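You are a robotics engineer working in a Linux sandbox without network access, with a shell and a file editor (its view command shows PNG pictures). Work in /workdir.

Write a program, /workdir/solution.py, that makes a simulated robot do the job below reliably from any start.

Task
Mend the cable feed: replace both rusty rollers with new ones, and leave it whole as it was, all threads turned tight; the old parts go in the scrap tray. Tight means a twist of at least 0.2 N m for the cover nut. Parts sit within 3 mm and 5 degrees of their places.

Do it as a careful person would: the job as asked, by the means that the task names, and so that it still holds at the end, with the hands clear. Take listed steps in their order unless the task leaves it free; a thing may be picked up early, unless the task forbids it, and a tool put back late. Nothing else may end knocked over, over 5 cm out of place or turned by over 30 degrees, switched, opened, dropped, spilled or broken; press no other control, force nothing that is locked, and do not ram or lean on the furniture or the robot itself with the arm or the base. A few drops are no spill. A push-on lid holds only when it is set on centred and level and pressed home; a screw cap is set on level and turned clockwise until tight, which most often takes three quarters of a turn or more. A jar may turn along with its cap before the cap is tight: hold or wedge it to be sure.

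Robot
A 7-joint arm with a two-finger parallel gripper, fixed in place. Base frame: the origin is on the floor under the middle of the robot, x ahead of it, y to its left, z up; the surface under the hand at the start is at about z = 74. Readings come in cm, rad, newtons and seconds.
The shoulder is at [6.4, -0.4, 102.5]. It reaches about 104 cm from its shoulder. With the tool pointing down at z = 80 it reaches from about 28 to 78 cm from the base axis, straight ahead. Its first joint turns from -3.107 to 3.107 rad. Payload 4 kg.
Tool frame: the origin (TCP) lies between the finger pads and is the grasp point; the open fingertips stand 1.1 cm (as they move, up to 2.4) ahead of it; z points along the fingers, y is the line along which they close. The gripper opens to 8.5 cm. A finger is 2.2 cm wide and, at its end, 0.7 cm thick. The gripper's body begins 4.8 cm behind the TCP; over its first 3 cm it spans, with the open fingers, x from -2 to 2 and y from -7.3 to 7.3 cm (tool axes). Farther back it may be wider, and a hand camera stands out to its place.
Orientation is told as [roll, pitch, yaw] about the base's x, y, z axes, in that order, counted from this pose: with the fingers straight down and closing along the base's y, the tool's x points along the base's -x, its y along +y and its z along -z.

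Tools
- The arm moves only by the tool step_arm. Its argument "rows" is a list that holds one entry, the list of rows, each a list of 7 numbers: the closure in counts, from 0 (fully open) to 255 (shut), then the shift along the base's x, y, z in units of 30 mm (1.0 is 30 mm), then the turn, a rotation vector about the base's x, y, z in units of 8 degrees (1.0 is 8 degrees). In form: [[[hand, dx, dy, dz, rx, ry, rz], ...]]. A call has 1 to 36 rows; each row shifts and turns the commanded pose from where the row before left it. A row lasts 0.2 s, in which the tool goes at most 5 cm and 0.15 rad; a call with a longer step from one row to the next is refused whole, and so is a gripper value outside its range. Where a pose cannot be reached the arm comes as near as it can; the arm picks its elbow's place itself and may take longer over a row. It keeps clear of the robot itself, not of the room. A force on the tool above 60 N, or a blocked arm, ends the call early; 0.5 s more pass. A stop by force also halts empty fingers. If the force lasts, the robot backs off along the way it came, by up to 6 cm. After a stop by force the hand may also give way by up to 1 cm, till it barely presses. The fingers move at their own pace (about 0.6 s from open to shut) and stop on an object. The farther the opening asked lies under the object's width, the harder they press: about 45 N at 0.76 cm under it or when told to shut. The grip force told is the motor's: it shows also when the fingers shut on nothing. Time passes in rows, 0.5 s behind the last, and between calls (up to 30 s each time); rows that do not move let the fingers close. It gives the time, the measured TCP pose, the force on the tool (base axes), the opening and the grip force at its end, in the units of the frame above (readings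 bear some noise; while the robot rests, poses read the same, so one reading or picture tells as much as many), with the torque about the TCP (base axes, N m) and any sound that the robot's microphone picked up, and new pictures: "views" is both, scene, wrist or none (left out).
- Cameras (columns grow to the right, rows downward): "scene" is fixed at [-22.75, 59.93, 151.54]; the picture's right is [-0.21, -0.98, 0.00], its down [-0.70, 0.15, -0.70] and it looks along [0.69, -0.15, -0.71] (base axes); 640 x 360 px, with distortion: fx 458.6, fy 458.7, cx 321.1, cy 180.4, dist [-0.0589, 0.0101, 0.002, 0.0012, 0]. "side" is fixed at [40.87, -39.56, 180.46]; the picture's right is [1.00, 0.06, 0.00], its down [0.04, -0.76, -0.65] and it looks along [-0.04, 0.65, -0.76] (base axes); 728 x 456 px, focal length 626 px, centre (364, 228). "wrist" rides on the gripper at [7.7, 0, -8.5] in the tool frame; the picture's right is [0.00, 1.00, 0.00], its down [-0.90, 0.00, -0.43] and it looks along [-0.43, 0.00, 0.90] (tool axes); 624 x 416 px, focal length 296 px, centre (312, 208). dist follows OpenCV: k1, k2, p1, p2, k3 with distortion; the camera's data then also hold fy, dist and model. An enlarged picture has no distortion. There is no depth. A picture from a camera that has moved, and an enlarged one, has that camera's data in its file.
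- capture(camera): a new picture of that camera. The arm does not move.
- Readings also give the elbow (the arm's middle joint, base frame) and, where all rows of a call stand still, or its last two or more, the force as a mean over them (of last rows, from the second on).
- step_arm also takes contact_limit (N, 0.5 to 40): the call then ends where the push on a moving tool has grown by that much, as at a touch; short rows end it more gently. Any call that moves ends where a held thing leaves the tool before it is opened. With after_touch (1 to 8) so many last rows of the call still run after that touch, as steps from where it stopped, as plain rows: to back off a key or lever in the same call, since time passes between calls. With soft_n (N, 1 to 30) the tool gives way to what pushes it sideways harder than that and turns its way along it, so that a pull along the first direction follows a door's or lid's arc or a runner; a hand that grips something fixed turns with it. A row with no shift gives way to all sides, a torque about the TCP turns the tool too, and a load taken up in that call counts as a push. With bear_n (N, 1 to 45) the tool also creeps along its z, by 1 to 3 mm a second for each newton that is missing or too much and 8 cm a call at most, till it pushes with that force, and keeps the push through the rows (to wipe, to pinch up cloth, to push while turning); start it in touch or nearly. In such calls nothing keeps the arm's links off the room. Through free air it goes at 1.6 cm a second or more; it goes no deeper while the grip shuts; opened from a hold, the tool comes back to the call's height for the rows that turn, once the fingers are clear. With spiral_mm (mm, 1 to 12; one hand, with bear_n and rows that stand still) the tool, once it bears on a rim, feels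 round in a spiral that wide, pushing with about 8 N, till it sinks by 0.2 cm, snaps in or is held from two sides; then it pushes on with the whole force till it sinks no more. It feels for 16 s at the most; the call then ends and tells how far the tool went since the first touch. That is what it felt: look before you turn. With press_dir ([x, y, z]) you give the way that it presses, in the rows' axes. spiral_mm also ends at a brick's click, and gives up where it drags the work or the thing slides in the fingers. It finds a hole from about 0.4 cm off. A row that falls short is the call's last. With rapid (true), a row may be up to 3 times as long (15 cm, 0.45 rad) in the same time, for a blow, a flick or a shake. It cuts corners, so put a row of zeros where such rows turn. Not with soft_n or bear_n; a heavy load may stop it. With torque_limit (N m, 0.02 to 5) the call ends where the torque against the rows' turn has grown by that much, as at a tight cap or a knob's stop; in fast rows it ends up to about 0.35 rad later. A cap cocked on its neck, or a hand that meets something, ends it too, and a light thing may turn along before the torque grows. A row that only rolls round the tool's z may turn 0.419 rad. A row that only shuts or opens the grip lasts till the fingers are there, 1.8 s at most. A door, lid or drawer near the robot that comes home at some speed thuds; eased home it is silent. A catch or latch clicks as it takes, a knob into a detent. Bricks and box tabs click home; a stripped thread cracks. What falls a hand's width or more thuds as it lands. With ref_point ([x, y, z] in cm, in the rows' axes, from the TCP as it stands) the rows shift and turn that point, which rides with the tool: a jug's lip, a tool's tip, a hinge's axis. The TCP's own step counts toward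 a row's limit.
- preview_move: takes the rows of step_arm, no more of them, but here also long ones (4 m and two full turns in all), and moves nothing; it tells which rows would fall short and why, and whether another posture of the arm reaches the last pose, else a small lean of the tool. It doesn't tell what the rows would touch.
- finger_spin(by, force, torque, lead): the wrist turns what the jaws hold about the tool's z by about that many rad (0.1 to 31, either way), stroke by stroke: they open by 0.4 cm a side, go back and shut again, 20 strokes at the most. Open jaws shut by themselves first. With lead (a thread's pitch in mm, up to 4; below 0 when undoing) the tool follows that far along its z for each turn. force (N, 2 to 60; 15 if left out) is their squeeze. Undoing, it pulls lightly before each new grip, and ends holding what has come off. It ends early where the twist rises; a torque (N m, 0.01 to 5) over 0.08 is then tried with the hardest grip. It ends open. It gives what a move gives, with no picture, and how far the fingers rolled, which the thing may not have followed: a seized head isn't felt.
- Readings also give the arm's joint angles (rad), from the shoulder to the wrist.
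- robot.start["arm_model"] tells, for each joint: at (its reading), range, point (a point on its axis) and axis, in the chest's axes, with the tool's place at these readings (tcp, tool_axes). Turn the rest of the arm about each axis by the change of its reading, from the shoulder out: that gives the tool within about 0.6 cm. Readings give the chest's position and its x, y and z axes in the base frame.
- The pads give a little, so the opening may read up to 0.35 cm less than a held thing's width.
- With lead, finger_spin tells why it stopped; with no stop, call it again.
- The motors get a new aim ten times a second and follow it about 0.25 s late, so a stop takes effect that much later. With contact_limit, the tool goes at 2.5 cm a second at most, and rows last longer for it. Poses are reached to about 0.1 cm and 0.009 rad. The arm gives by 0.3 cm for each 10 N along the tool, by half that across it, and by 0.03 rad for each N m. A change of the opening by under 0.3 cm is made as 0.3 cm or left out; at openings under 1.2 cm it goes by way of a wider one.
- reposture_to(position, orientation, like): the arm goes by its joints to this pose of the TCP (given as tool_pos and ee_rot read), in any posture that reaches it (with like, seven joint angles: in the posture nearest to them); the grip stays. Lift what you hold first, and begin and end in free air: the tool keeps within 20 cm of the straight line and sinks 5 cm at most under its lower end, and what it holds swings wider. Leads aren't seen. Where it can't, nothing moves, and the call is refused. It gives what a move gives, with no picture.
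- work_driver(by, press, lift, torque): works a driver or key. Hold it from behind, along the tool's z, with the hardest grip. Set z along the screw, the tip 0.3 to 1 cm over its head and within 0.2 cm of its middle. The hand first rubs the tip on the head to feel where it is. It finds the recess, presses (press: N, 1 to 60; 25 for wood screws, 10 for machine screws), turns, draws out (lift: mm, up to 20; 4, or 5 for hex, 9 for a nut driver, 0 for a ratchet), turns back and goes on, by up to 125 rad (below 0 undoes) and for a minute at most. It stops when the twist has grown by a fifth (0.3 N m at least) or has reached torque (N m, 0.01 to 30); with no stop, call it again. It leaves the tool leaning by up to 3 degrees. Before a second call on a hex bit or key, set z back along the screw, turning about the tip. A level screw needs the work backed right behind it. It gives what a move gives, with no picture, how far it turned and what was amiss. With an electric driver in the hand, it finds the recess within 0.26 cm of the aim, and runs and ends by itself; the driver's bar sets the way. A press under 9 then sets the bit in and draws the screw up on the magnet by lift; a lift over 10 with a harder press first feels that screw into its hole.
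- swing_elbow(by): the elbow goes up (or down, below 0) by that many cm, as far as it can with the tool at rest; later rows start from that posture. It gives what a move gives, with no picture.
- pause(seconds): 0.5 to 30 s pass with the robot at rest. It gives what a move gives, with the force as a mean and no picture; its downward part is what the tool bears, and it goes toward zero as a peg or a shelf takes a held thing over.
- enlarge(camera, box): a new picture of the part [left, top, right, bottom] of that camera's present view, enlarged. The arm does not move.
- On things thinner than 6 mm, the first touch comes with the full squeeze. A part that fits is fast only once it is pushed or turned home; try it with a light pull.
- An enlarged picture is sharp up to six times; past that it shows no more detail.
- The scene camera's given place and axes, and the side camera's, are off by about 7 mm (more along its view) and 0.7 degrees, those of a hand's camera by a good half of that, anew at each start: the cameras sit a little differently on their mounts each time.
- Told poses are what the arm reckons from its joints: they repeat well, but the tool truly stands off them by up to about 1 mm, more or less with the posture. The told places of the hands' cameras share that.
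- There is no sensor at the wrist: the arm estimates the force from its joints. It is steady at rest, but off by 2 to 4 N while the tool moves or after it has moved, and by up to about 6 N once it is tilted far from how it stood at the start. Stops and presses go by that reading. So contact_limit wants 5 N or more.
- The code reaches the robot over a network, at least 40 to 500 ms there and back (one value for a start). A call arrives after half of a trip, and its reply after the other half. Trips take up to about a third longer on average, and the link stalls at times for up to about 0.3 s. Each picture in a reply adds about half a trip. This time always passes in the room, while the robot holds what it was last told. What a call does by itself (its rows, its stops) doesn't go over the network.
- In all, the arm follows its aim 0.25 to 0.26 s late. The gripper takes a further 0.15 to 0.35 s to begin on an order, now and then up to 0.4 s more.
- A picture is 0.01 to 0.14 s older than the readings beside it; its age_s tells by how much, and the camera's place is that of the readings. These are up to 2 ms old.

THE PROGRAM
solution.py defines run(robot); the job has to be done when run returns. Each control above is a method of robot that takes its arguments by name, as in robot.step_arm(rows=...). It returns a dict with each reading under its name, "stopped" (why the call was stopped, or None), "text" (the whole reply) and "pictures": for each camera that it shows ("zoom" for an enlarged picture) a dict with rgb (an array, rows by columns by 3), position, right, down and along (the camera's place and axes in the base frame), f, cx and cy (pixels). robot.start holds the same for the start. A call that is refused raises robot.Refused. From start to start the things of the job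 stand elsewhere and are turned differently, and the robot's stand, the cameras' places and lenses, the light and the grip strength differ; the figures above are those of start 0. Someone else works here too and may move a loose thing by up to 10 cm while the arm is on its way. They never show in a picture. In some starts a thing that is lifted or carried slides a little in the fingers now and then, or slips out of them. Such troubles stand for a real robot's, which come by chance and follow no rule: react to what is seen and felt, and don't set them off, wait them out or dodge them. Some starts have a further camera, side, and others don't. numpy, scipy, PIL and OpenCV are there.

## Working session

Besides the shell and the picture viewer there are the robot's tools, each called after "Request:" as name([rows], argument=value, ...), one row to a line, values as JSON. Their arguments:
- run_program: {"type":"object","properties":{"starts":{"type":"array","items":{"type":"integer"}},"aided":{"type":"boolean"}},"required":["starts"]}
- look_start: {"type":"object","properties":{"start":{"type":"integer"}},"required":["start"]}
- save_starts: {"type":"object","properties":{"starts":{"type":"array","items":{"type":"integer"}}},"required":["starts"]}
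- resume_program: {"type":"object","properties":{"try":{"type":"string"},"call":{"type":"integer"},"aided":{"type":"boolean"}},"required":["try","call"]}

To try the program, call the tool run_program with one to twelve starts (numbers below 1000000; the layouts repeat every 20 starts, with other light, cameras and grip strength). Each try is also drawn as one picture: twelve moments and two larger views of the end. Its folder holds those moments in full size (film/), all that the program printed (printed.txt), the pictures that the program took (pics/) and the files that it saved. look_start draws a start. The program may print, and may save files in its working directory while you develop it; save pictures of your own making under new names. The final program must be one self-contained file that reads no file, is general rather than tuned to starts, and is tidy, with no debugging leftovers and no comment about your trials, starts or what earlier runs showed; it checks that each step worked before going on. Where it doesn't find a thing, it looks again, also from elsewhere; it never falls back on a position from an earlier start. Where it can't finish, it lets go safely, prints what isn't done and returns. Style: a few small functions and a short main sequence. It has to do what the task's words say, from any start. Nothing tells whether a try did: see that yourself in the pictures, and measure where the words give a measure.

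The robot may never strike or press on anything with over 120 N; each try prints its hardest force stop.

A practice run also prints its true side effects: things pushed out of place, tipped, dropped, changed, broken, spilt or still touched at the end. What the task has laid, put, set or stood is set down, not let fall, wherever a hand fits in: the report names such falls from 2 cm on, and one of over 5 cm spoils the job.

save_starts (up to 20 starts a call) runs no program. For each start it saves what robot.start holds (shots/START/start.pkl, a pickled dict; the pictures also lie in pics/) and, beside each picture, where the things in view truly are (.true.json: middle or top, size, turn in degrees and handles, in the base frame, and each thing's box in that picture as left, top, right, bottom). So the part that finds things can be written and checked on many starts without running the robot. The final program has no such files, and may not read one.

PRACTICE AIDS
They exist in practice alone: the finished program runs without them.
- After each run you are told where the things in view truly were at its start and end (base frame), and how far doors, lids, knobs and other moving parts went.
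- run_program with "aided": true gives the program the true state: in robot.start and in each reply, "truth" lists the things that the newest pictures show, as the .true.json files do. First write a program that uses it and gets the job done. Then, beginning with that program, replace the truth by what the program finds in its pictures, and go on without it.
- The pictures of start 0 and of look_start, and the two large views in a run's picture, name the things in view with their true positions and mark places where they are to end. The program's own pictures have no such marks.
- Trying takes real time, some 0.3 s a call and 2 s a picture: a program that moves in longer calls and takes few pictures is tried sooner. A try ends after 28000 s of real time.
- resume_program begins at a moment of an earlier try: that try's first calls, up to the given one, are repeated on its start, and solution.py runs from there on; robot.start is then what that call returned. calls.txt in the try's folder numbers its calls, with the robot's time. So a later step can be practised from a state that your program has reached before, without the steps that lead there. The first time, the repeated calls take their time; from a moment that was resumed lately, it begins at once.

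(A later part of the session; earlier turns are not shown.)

View /workdir/tmp/m.png

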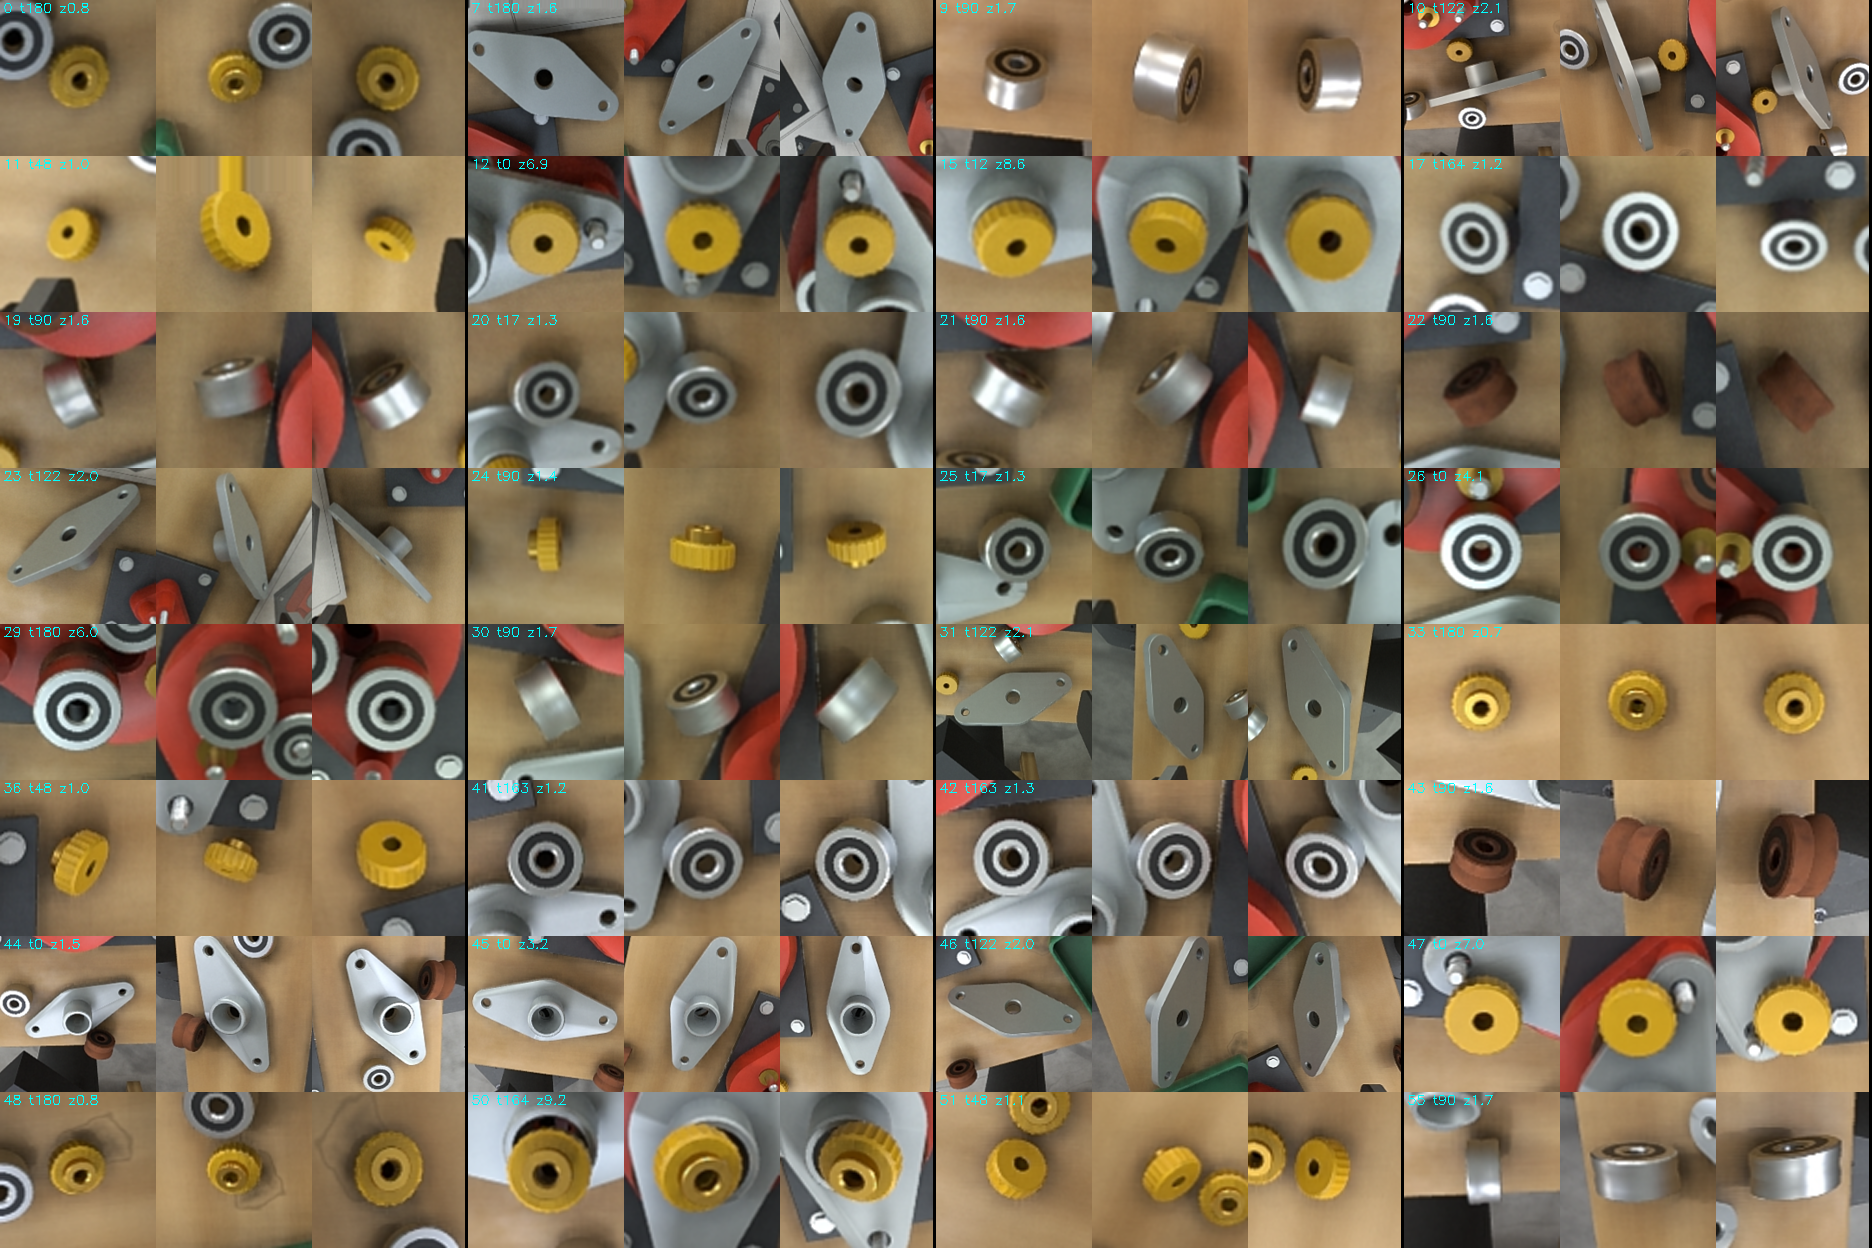

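```bash
cd /workdir && cat -n src/main.py | sed -n 1,430p
```

```text
     1	"""Mends the cable feed: both rusty rollers go to the scrap tray and new ones take their places.
     2	
     3	Lengths are in cm and angles in degrees, in the base frame. Every part shows concentric rings on
     4	its top; the wrist camera finds them on the bench, on the feed and between the fingers.
     5	"""
     6	from collections import namedtuple
     7	from functools import partial
     8	from itertools import combinations, product
     9	
    10	import cv2
    11	import numpy as np
    12	from scipy import ndimage
    13	from scipy.optimize import least_squares
    14	from scipy.spatial.transform import Rotation
    15	
    16	UP = np.array([0.0, 0.0, 1.0])
    17	LEVEL = Rotation.identity()
    18	TRIES = 5
    19	
    20	# The robot.
    21	SHOULDER = np.array([6.0, 0.0, 102.5])
    22	ARM_REACH, HAND_LENGTH, FULL_OPENING = 71.5, 31.3, 8.5
    23	FINGER_OUTLINE = np.array([(x, y, 0) for x in (-1.1, 1.1) for y in (-4.5, -3, -1.5, 1.5, 3, 4.5)])
    24	HAND_OUTLINE = np.array([(-10, -3, 0), (-10, 3, 0), (-2, -7, 0), (-2, 7, 0), (2, -7, 0), (2, 7, 0)])
    25	
    26	# The bench and the feed. Heights count from the bench; the feed's u axis runs through its studs.
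    27	ROUGH_BENCH_Z = 74.0
    28	TRAVEL_HEIGHT, SURVEY_HEIGHT = 13.0, 28.0
    29	PLATE_HEIGHT, BODY_HEIGHT, ROLLER_HEIGHT, STUD_HEIGHT, COVER_HEIGHT = 0.7, 3.3, 5.1, 7.68, 8.4
    30	PLATE_HALF_SIZE, STUD_U = np.array([8.8, 4.5]), 5.2
    31	THREAD_PITCH, THREAD_LENGTH, STROKE = 0.1, 0.6, 280
    32	TIGHT_TORQUE = 0.45
    33	TRAY_SIZE, TRAY_RIM, TRAY_FLOOR = np.array([14.0, 11.0]), 2.8, 0.4
    34	
    35	
    36	class Mishap(Exception):
    37	    """A step did not go as it should."""
    38	
    39	
    40	# ---------------------------------------------------------------- colours and parts
    41	
    42	def tint(colours):
    43	    """Redness and yellowness, both regardless of brightness."""
    44	    logs = np.log(colours + 4)
    45	    return logs[..., 0] - logs[..., 1], logs[..., 1] - logs[..., 2]
    46	
    47	
    48	def tinted(redness, yellowness):
    49	    """A test for colours whose tint lies within the two ranges."""
    50	    def test(colours):
    51	        red, yellow = tint(colours)
    52	        return (redness[0] < red) & (red < redness[1]) & (yellowness[0] < yellow) & (yellow < yellowness[1])
    53	    return test
    54	
    55	
    56	is_yellow = tinted((-0.1, 0.4), (0.33, 9))
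    57	is_red = tinted((0.8, 9), (-9, 0.45))
    58	is_rust = tinted((0.28, 1.0), (-0.1, 0.8))
    59	is_green = tinted((-9, -0.25), (0, 9))
    60	is_grey = tinted((-0.25, 0.16), (-0.3, 0.18))
    61	
    62	
    63	def is_wood(colours):
    64	    red, yellow = tint(colours)
    65	    return (red + yellow > 0.24) & (red < 0.38) & (yellow < 0.62)
    66	
    67	
    68	# grip: the TCP over the part's top; depth: how far the part slides down into its seat;
    69	# rings: (sideways shift, height over the top, radius); colour holds between the radii of band.
    70	Part = namedtuple("Part", "name height width grip depth rings colour band")
    71	NUT = Part("nut", 1.5, 2.46, 1.15, 0.9, ((0, 0, 0.34), (0, 0, 1.163)), is_yellow, (0.45, 1.0))
    72	ROLLER = Part("new roller", 1.7, 3.15, 0.95, 1.9, ((0, 0, 0.757), (0, 0, 1.178)), is_grey, (0.55, 1.45))
    73	RUSTY = ROLLER._replace(name="rusty roller", colour=is_rust, band=(1.25, 1.5))
    74	STUD_HOLES = tuple((u, *ring) for u in (-STUD_U, STUD_U) for ring in ((-2.36, 0.34), (-2.25, 0.45)))
    75	COVER = Part("cover", 3.0, 3.0, 0.45, 2.3, ((0, 0, 1.18), (0, 0, 1.41), (0, -0.09, 1.5), *STUD_HOLES), is_grey, (1.3, 2.3))
    76	
    77	
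    78	# ---------------------------------------------------------------- geometry
    79	
    80	def yawed(angle):
    81	    return Rotation.from_euler("z", angle, degrees=True)
    82	
    83	
    84	def heading(vector):
    85	    return np.degrees(np.arctan2(vector[1], vector[0]))
    86	
    87	
    88	def nearest_angle(angle, to, period=360):
    89	    return to + (angle - to + period / 2) % period - period / 2
    90	
    91	
    92	def apart(a, b):
    93	    """Horizontal distance."""
    94	    return np.linalg.norm((a - b)[..., :2], axis=-1)
    95	
    96	
    97	def at_height(point, z):
    98	    return np.array([point[0], point[1], z])
    99	
   100	
   101	def lean(turn):
   102	    return np.degrees(np.arccos(np.clip(turn.apply(UP)[2], -1, 1)))
   103	
   104	
   105	def easy_yaw(point):
   106	    """The yaw that puts the wrist joint in the middle of its range."""
   107	    return heading(point - SHOULDER) - 180
   108	
   109	
   110	def upright(point, yaw):
   111	    """The hand's orientation: straight down, or leaning outward where the point is too far for that."""
   112	    rise = point[2] + HAND_LENGTH - SHOULDER[2]
   113	    missing = apart(point, SHOULDER) - np.sqrt(ARM_REACH ** 2 - rise ** 2)
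   114	    axis = yawed(easy_yaw(point)).apply([0, 1, 0])
   115	    return Rotation.from_rotvec(axis * np.arcsin(np.clip(missing / HAND_LENGTH, 0, 0.6))) * yawed(yaw)
   116	
   117	
   118	def plane_grid(centre, half, step, turn=LEVEL):
   119	    ticks = np.arange(-round(half / step), round(half / step) + 1) * step
   120	    return centre + np.stack(np.meshgrid(ticks, ticks, [0.0]), axis=-1)[:, :, 0] @ turn.as_matrix().T
   121	
   122	
   123	# ---------------------------------------------------------------- pictures
   124	
   125	class View:
   126	    """A picture together with the pose of its camera."""
   127	
   128	    def __init__(self, picture, position, axes):
   129	        self.rgb = picture["rgb"].astype(np.float32)
   130	        self.position, self.axes = position, axes
   131	        self.focal, self.centre = picture["f"], np.array([picture["cx"], picture["cy"]]) - 0.5
   132	
   133	    def pixels(self, points):
   134	        local = (points - self.position) @ self.axes
   135	        return local[..., :2] / np.maximum(local[..., 2:], 1e-3) * self.focal + self.centre
   136	
   137	    def colours(self, grid):
   138	        """The colours seen at a grid of points; NaN outside the picture."""
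   139	        pixels = self.pixels(grid).astype(np.float32)
   140	        return cv2.remap(self.rgb, pixels, None, cv2.INTER_LINEAR, borderValue=(np.nan,) * 3)
   141	
   142	
   143	def told_pose(picture):
   144	    return np.array(picture["position"]), np.array([picture[axis] for axis in ("right", "down", "along")]).T
   145	
   146	
   147	def correlate(image, kernel):
   148	    return cv2.filter2D(np.float32(image), -1, kernel, borderType=cv2.BORDER_CONSTANT)
   149	
   150	
   151	def ring_score(colours, radii, step):
   152	    """For each cell of a grid, how well edges run round it at all of the radii (1 at best)."""
   153	    image = cv2.GaussianBlur(np.log(colours + 10), (0, 0), 0.8)
   154	    slope = np.nan_to_num(cv2.Sobel(image, -1, 1, 0) + 1j * cv2.Sobel(image, -1, 0, 1)) / 8
   155	    edges = (slope ** 2).sum(2) / ((abs(slope) ** 2).sum(2) + 0.03 ** 2)
   156	    offset = plane_grid(0, max(radii) + 2 * step, step) @ [1, 1j, 0]
   157	    scores = []
   158	    for radius in radii:
   159	        weight = np.exp(-((abs(offset) - radius) / step) ** 2)
   160	        kernel = np.exp(2j * np.angle(offset)) * weight / weight.sum()
   161	        scores.append(correlate(edges.real, kernel.real) + correlate(edges.imag, kernel.imag))
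   162	    return np.min(scores, axis=0)
   163	
   164	
   165	def spot(view, part, around, reach):
   166	    """The tops of such parts seen at the height of a point and within reach of it, the nearest first."""
   167	    step = 0.06 if reach < 10 else 0.1
   168	    grid = plane_grid(around, reach + 2.5, step)
   169	    colours = view.colours(grid)
   170	    score = ring_score(colours, [radius for *_, radius in part.rings[:2]], step)
   171	    peaks = (score > 0.5) & (score == ndimage.maximum_filter(score, 21)) & (apart(grid, around) <= reach)
   172	    distance = apart(plane_grid(0, part.band[1], step), 0)
   173	    band = (part.band[0] < distance) & (distance < part.band[1])
   174	    coloured = correlate(part.colour(colours), band / band.sum()) > 0.55
   175	    return sorted(grid[peaks & coloured], key=partial(apart, around))
   176	
   177	
   178	def cover_turn(view, top, turn):
   179	    """Of the cover's two possible orientations the one nearer to turn, found from its stud holes."""
   180	    shift, height, radius = COVER.rings[-1]
   181	    grid = plane_grid(top + turn.apply(height * UP), 6.6, 0.06, turn)
   182	    score = ndimage.gaussian_filter(ring_score(view.colours(grid), [radius], 0.06), 2)
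   183	    angles = np.radians(np.arange(-90, 90, 0.5))
   184	    holes = np.array([np.cos(angles), -np.sin(angles)]) * shift / 0.06
   185	    match = sum(ndimage.map_coordinates(score, len(score) // 2 + side * holes, order=1) for side in (-1, 1))
   186	    return turn * Rotation.from_rotvec(angles[match.argmax()] * UP), match.max()
   187	
   188	
   189	def fit_rings(view, part, top, turn, slack):
   190	    """Refines a part's pose on the edges of its rings. slack: how freely it shifts (3) and turns (3)."""
   191	    angle = np.tile(np.linspace(0, 2 * np.pi, 60, endpoint=False), len(part.rings))
   192	    outward = np.c_[np.cos(angle), np.sin(angle), 0 * angle]
   193	    shift, height, radius = np.repeat(part.rings, 60, axis=0).T
   194	    middle = np.c_[0 * shift, shift, height]
   195	
   196	    def pose(change):
   197	        return top + (change * slack)[:3], turn * Rotation.from_rotvec((change * slack)[3:], degrees=True)
   198	
   199	    def misfit(change, rays):
   200	        origin, axes = pose(change)
   201	        eye, rays = axes.inv().apply(view.position - origin), axes.inv().apply(rays)
   202	        hits = eye + rays[:, None] * ((height[::60] - eye[2]) / rays[:, 2:])[..., None]
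   203	        return np.r_[abs(np.linalg.norm(hits - middle[::60], axis=2) - radius[::60]).min(1), 0.01 * change]
   204	
   205	    change = np.zeros(6)
   206	    for reach in (0.2, 0.12, 0.08):
   207	        origin, axes = pose(change)
   208	        spokes = middle[:, None] + outward[:, None] * (radius[:, None] + np.linspace(-reach, reach, 41))[..., None]
   209	        spokes = origin + spokes @ axes.as_matrix().T
   210	        slope = ndimage.gaussian_filter1d(np.sqrt(view.colours(spokes)), 0.3 / reach, axis=1, order=1)
   211	        edges = spokes[np.arange(len(spokes)), np.nan_to_num(np.linalg.norm(slope, axis=2)).argmax(1)]
   212	        fit = least_squares(misfit, change, args=(edges - view.position,), loss="cauchy", f_scale=0.02)
   213	        change = fit.x
   214	    return *pose(change), np.mean(np.exp(-(fit.fun[:-6] / 0.025) ** 2))
   215	
   216	
   217	def standing_pose(view, part, top, yaw):
   218	    """The exact top and yaw of a part that stands level at about this place."""
   219	    turn = cover_turn(view, top, yawed(yaw))[0] if part is COVER else yawed(yaw)
   220	    top, turn, _ = fit_rings(view, part, top, turn, (0.5, 0.5, 0, 0, 0, 5 * (part is COVER)))
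   221	    return top, heading(turn.apply([1, 0, 0]))
   222	
   223	
   224	def leaning_pose(view, part, middles, turn, leans, slack):
   225	    """The top and turn of a part near one of the middles, leaning by about one of leans, and how well they fit."""
   226	    matches = []
   227	    for middle, plane in product(middles, turn * Rotation.from_rotvec(leans, degrees=True)):
   228	        grid = plane_grid(middle, 3.3, 0.07, plane)
   229	        score = ring_score(view.colours(grid), [radius for *_, radius in part.rings[:2]], 0.07)
   230	        top = grid.reshape(-1, 3)[score.argmax()]
   231	        plane, holes = cover_turn(view, top, plane) if part is COVER else (plane, 0)
   232	        matches.append((score.max() + holes, top, plane))
   233	    fits = [fit_rings(view, part, top, plane, (*slack, 5 * (part is COVER)))
   234	            for _, top, plane in sorted(matches, key=lambda match: -match[0])[:8]]
   235	    return max(fits, key=lambda fit: fit[2] - 0.003 * lean(turn.inv() * fit[1]))
   236	
   237	
   238	def stud_tip(view, nut_top):
   239	    """The middle of the steel stud in a yellow nut, which is all that holds blue there."""
   240	    grid = plane_grid(nut_top, 0.6, 0.02)
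   241	    blue = np.nan_to_num(view.colours(grid)[..., 2]) * (apart(grid, nut_top) < 0.6)
   242	    weight = np.maximum(blue - (blue.max() + np.median(blue)) / 2, 0) ** 0.5 + 1e-9
   243	    return np.average(grid.reshape(-1, 3), axis=0, weights=weight.ravel())
   244	
   245	
   246	def red_bearing(start):
   247	    """The direction from the shoulder in which the first pictures show red, the feed's colour."""
   248	    grid = plane_grid(at_height(SHOULDER, ROUGH_BENCH_Z + 3), 80, 0.5)
   249	    red = np.concatenate([grid[is_red(View(picture, *told_pose(picture)).colours(grid))]
   250	                          for picture in start["pictures"].values()])
   251	    return heading((np.median(red, axis=0) if len(red) else np.array(start["tool_pos"])) - SHOULDER)
   252	
   253	
   254	# ---------------------------------------------------------------- the arm
   255	
   256	class Arm:
   257	    """The robot with its hand camera. Moves start from the measured pose, so errors do not add up."""
   258	
   259	    def __init__(self, robot):
   260	        self.robot, self.closure, self.held = robot, 0.0, None
   261	        self.read(robot.start)
   262	        position, axes = told_pose(robot.start["pictures"]["wrist"])
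   263	        self.mount = self.turn.inv().apply(position - self.at), self.turn.inv() * Rotation.from_matrix(axes)
   264	
   265	    def read(self, reply):
   266	        self.at, self.turn = np.array(reply["tool_pos"]), Rotation.from_euler("xyz", reply["ee_rot"])
   267	        self.width = reply["width"]
   268	        if self.held and not self.grips(self.held):
   269	            part, self.held = self.held, None
   270	            raise Mishap(f"the {part.name} slipped out of the fingers")
   271	        return reply
   272	
   273	    def grips(self, part):
   274	        return abs(self.width - part.width) < 0.25
   275	
   276	    @property
   277	    def yaw(self):
   278	        return self.angles(self.at, self.turn)[2]
   279	
   280	    @staticmethod
   281	    def angles(at, turn):
   282	        roll, pitch, yaw = turn.as_euler("xyz", degrees=True)
   283	        return np.array([roll, pitch, nearest_angle(yaw, easy_yaw(at))])
   284	
   285	    def follow(self, poses, **options):
   286	        """Goes through the poses, one row each. Tells whether a limit among the options stopped it."""
   287	        rows, at, turn = [], self.at, self.turn
   288	        for next_at, next_turn in poses:
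   289	            shift, spin = np.round(next_at - at, 2), np.round((next_turn * turn.inv()).as_rotvec(), 3)
   290	            at, turn = at + shift, Rotation.from_rotvec(spin) * turn
   291	            rows.append(np.r_[self.closure, shift / 3, np.degrees(spin) / 8].tolist())
   292	        for first in range(0, len(rows), 36):
   293	            reply = self.read(self.robot.step_arm(rows=[rows[first:first + 36]], **options))
   294	            if reply["stopped"] and options:
   295	                return True
   296	            if reply["stopped"] or "out of reach" in reply["text"]:
   297	                raise Mishap("the arm could not follow its path")
   298	        return False
   299	
   300	    def move(self, at, turn=None, pace=4.0, **options):
   301	        turn = self.turn if turn is None else turn
   302	        first, last = self.angles(self.at, self.turn), self.angles(at, turn)
   303	        count = int(max(np.linalg.norm(at - self.at) / pace, np.linalg.norm(last - first) / 7.5)) + 1
   304	        turns = Rotation.from_euler("xyz", np.linspace(first, last, count + 1)[1:], degrees=True)
   305	        return self.follow(zip(np.linspace(self.at, at, count + 1)[1:], turns), **options)
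   306	
   307	    def go(self, at, yaw):
   308	        self.move(at, upright(at, yaw))
   309	
   310	    def feel(self, at, turn=None):
   311	        """Moves slowly and tells whether it met something. The force reading is rough, so it takes two stops."""
   312	        return all(self.move(at, turn, pace=0.25, contact_limit=7) for _ in range(2))
   313	
   314	    def roll(self, angle, rise=0.0, **options):
   315	        shares = np.linspace(0, 1, int(abs(angle) / 22) + 2)[1:]
   316	        return self.follow([(self.at + share * rise * UP, yawed(share * angle) * self.turn) for share in shares],
   317	                           **options)
   318	
   319	    def stay(self, rows=1, **options):
   320	        return self.read(self.robot.step_arm(rows=[[[self.closure, 0, 0, 0, 0, 0, 0]] * rows], **options))
   321	
   322	    def open(self, width):
   323	        closure, self.held = float(255 * (1 - width / FULL_OPENING)), None
   324	        if abs(closure - self.closure) > 1:
   325	            self.closure = closure
   326	            self.stay()
   327	
   328	    def shut(self, part):
   329	        self.closure = 255.0
   330	        self.stay()
   331	        if not self.grips(part):
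   332	            raise Mishap(f"the fingers did not close on the {part.name}")
   333	
   334	    def unwind(self, at):
   335	        """Goes to a pose in free air by the joints, with the elbow up and the wrist joint centred."""
   336	        yaw = nearest_angle(easy_yaw(at), 0)
   337	        like = [float(np.radians(heading(at - SHOULDER))), 0.3, 0, 1.55, 0, 1.3, 0]
   338	        self.read(self.robot.reposture_to(position=at.tolist(), orientation=[0, 0, float(np.radians(yaw))], like=like))
   339	
   340	    def view(self, picture):
   341	        return View(picture, self.at + self.turn.apply(self.mount[0]), (self.turn * self.mount[1]).as_matrix())
   342	
   343	    def look(self):
   344	        return self.view(self.stay(views="wrist")["pictures"]["wrist"])
   345	
   346	    def hold(self):
   347	        """Where the held part's top sits in the hand and how it is turned there; None if it is not to be seen."""
   348	        part = self.held
   349	        self.stay()
   350	        middles = self.at - self.turn.apply(np.outer(part.grip + np.arange(0, 2.1, 0.5), UP))
   351	        leans = np.outer(np.arange(-36, 37, 6), [0, 1, 0])
   352	        box = [110, 116, 514, 385] if part is COVER else [192, 176, 432, 336]
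   353	        view = self.view(self.robot.enlarge(camera="wrist", box=box)["pictures"]["zoom"])
   354	        top, turn, quality = leaning_pose(view, part, middles, self.turn, leans, (0.5, 0.5, 0.5, 0, 10))
   355	        return (self.turn.inv().apply(top - self.at), self.turn.inv() * turn) if quality > 0.45 else None
   356	
   357	    def calibrate(self, sightings, studs):
   358	        """Corrects the camera's mount so that all sightings of the two stud tips agree; returns the tips."""
   359	        offset, axes = self.mount
   360	        at, turns, rays, index = (np.array(column) for column in zip(*sightings))
   361	        turns = Rotation.from_quat(turns)
   362	
   363	        def mount(x):
   364	            return offset + x[:3], axes * Rotation.from_rotvec(x[3:6], degrees=True)
   365	
   366	        def tips(x):
   367	            return np.c_[x[6:10].reshape(2, 2), np.full(2, x[10])]
   368	
   369	        def misfit(x):
   370	            eyes, sights = at + turns.apply(mount(x)[0]), (turns * mount(x)[1]).apply(rays)
   371	            miss = eyes + sights * ((x[10] - eyes[:, 2]) / sights[:, 2])[:, None] - tips(x)[index]
   372	            return np.r_[miss[:, :2].ravel(), apart(*tips(x)) - 2 * STUD_U, 0.05 * x[:6],
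   373	                         0.2 * (x[10] - ROUGH_BENCH_Z - STUD_HEIGHT)]
   374	
   375	        first = least_squares(misfit, np.r_[np.zeros(6), studs[:, :2].ravel(), studs[0, 2]])
   376	        fit = least_squares(misfit, first.x, loss="cauchy", f_scale=0.04)
   377	        if len(sightings) < 8 or np.median(abs(fit.fun)) > 0.05:
   378	            raise Mishap("the views of the feed do not agree")
   379	        self.mount = mount(fit.x)
   380	        return tips(fit.x)
   381	
   382	
   383	# ---------------------------------------------------------------- the bench
   384	
   385	class Bench:
   386	    """The feed's frame, and a map of where the bench around it is bare."""
   387	    HALF, STEP = 50, 0.4
   388	
   389	    def __init__(self, studs):
   390	        self.origin = studs.mean(0) - STUD_HEIGHT * UP
   391	        self.yaw = nearest_angle(heading(np.cross(studs[1] - studs[0], UP)), easy_yaw(self.origin), 180)
   392	        self.turn = yawed(self.yaw + 90)
   393	        self.grid = plane_grid(self.origin, self.HALF, self.STEP)
   394	        self.bare = np.zeros(self.grid.shape[:2], bool)
   395	        self.last_seen = {NUT: [], ROLLER: [], RUSTY: [], COVER: []}
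   396	        self.snags = []
   397	
   398	    def point(self, u, v, height):
   399	        """u runs along the studs, v away from the robot."""
   400	        return self.origin + self.turn.apply([u, v, height])
   401	
   402	    def local(self, points):
   403	        return (points - self.origin) @ self.turn.as_matrix()
   404	
   405	    def above(self, point, height):
   406	        return at_height(point, self.origin[2] + height)
   407	
   408	    def note(self, view):
   409	        """Updates the map. The lower half of a picture may show the fingers, so it can only add bare bench."""
   410	        colours = view.colours(self.grid)
   411	        plain_sight = np.isfinite(colours[..., 0]) & (view.pixels(self.grid)[..., 1] < view.centre[1])
   412	        self.bare = ndimage.binary_opening(is_wood(colours), np.ones((3, 3))) | (self.bare & ~plain_sight)
   413	
   414	    def sample(self, field, points):
   415	        cells = (points - self.origin)[..., 1::-1] / self.STEP + len(field) // 2
   416	        return ndimage.map_coordinates(field, np.moveaxis(cells, -1, 0), order=1, mode="nearest")
   417	
   418	    def room(self, points, apart_from=None):
   419	        """The distance to the nearest thing on the bench, or to its edge; below zero over them."""
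   420	        taken = ndimage.binary_opening(~self.bare, np.ones((2, 2)), border_value=1)
   421	        for top in sum(self.last_seen.values(), []):
   422	            taken |= apart(self.grid, top) < 1.6
   423	        if apart_from is not None:
   424	            taken &= apart(self.grid, apart_from) > 2.4
   425	        distance = ndimage.distance_transform_edt(~taken) - ndimage.distance_transform_edt(taken)
   426	        return self.sample(distance * self.STEP, points)
   427	
   428	    def feed_room(self, points, level=0.0):
   429	        """The distance to the nearest piece of the feed that is higher than level; below zero inside it."""
   430	        u, v, _ = np.moveaxis(abs(self.local(points)), -1, 0)
```

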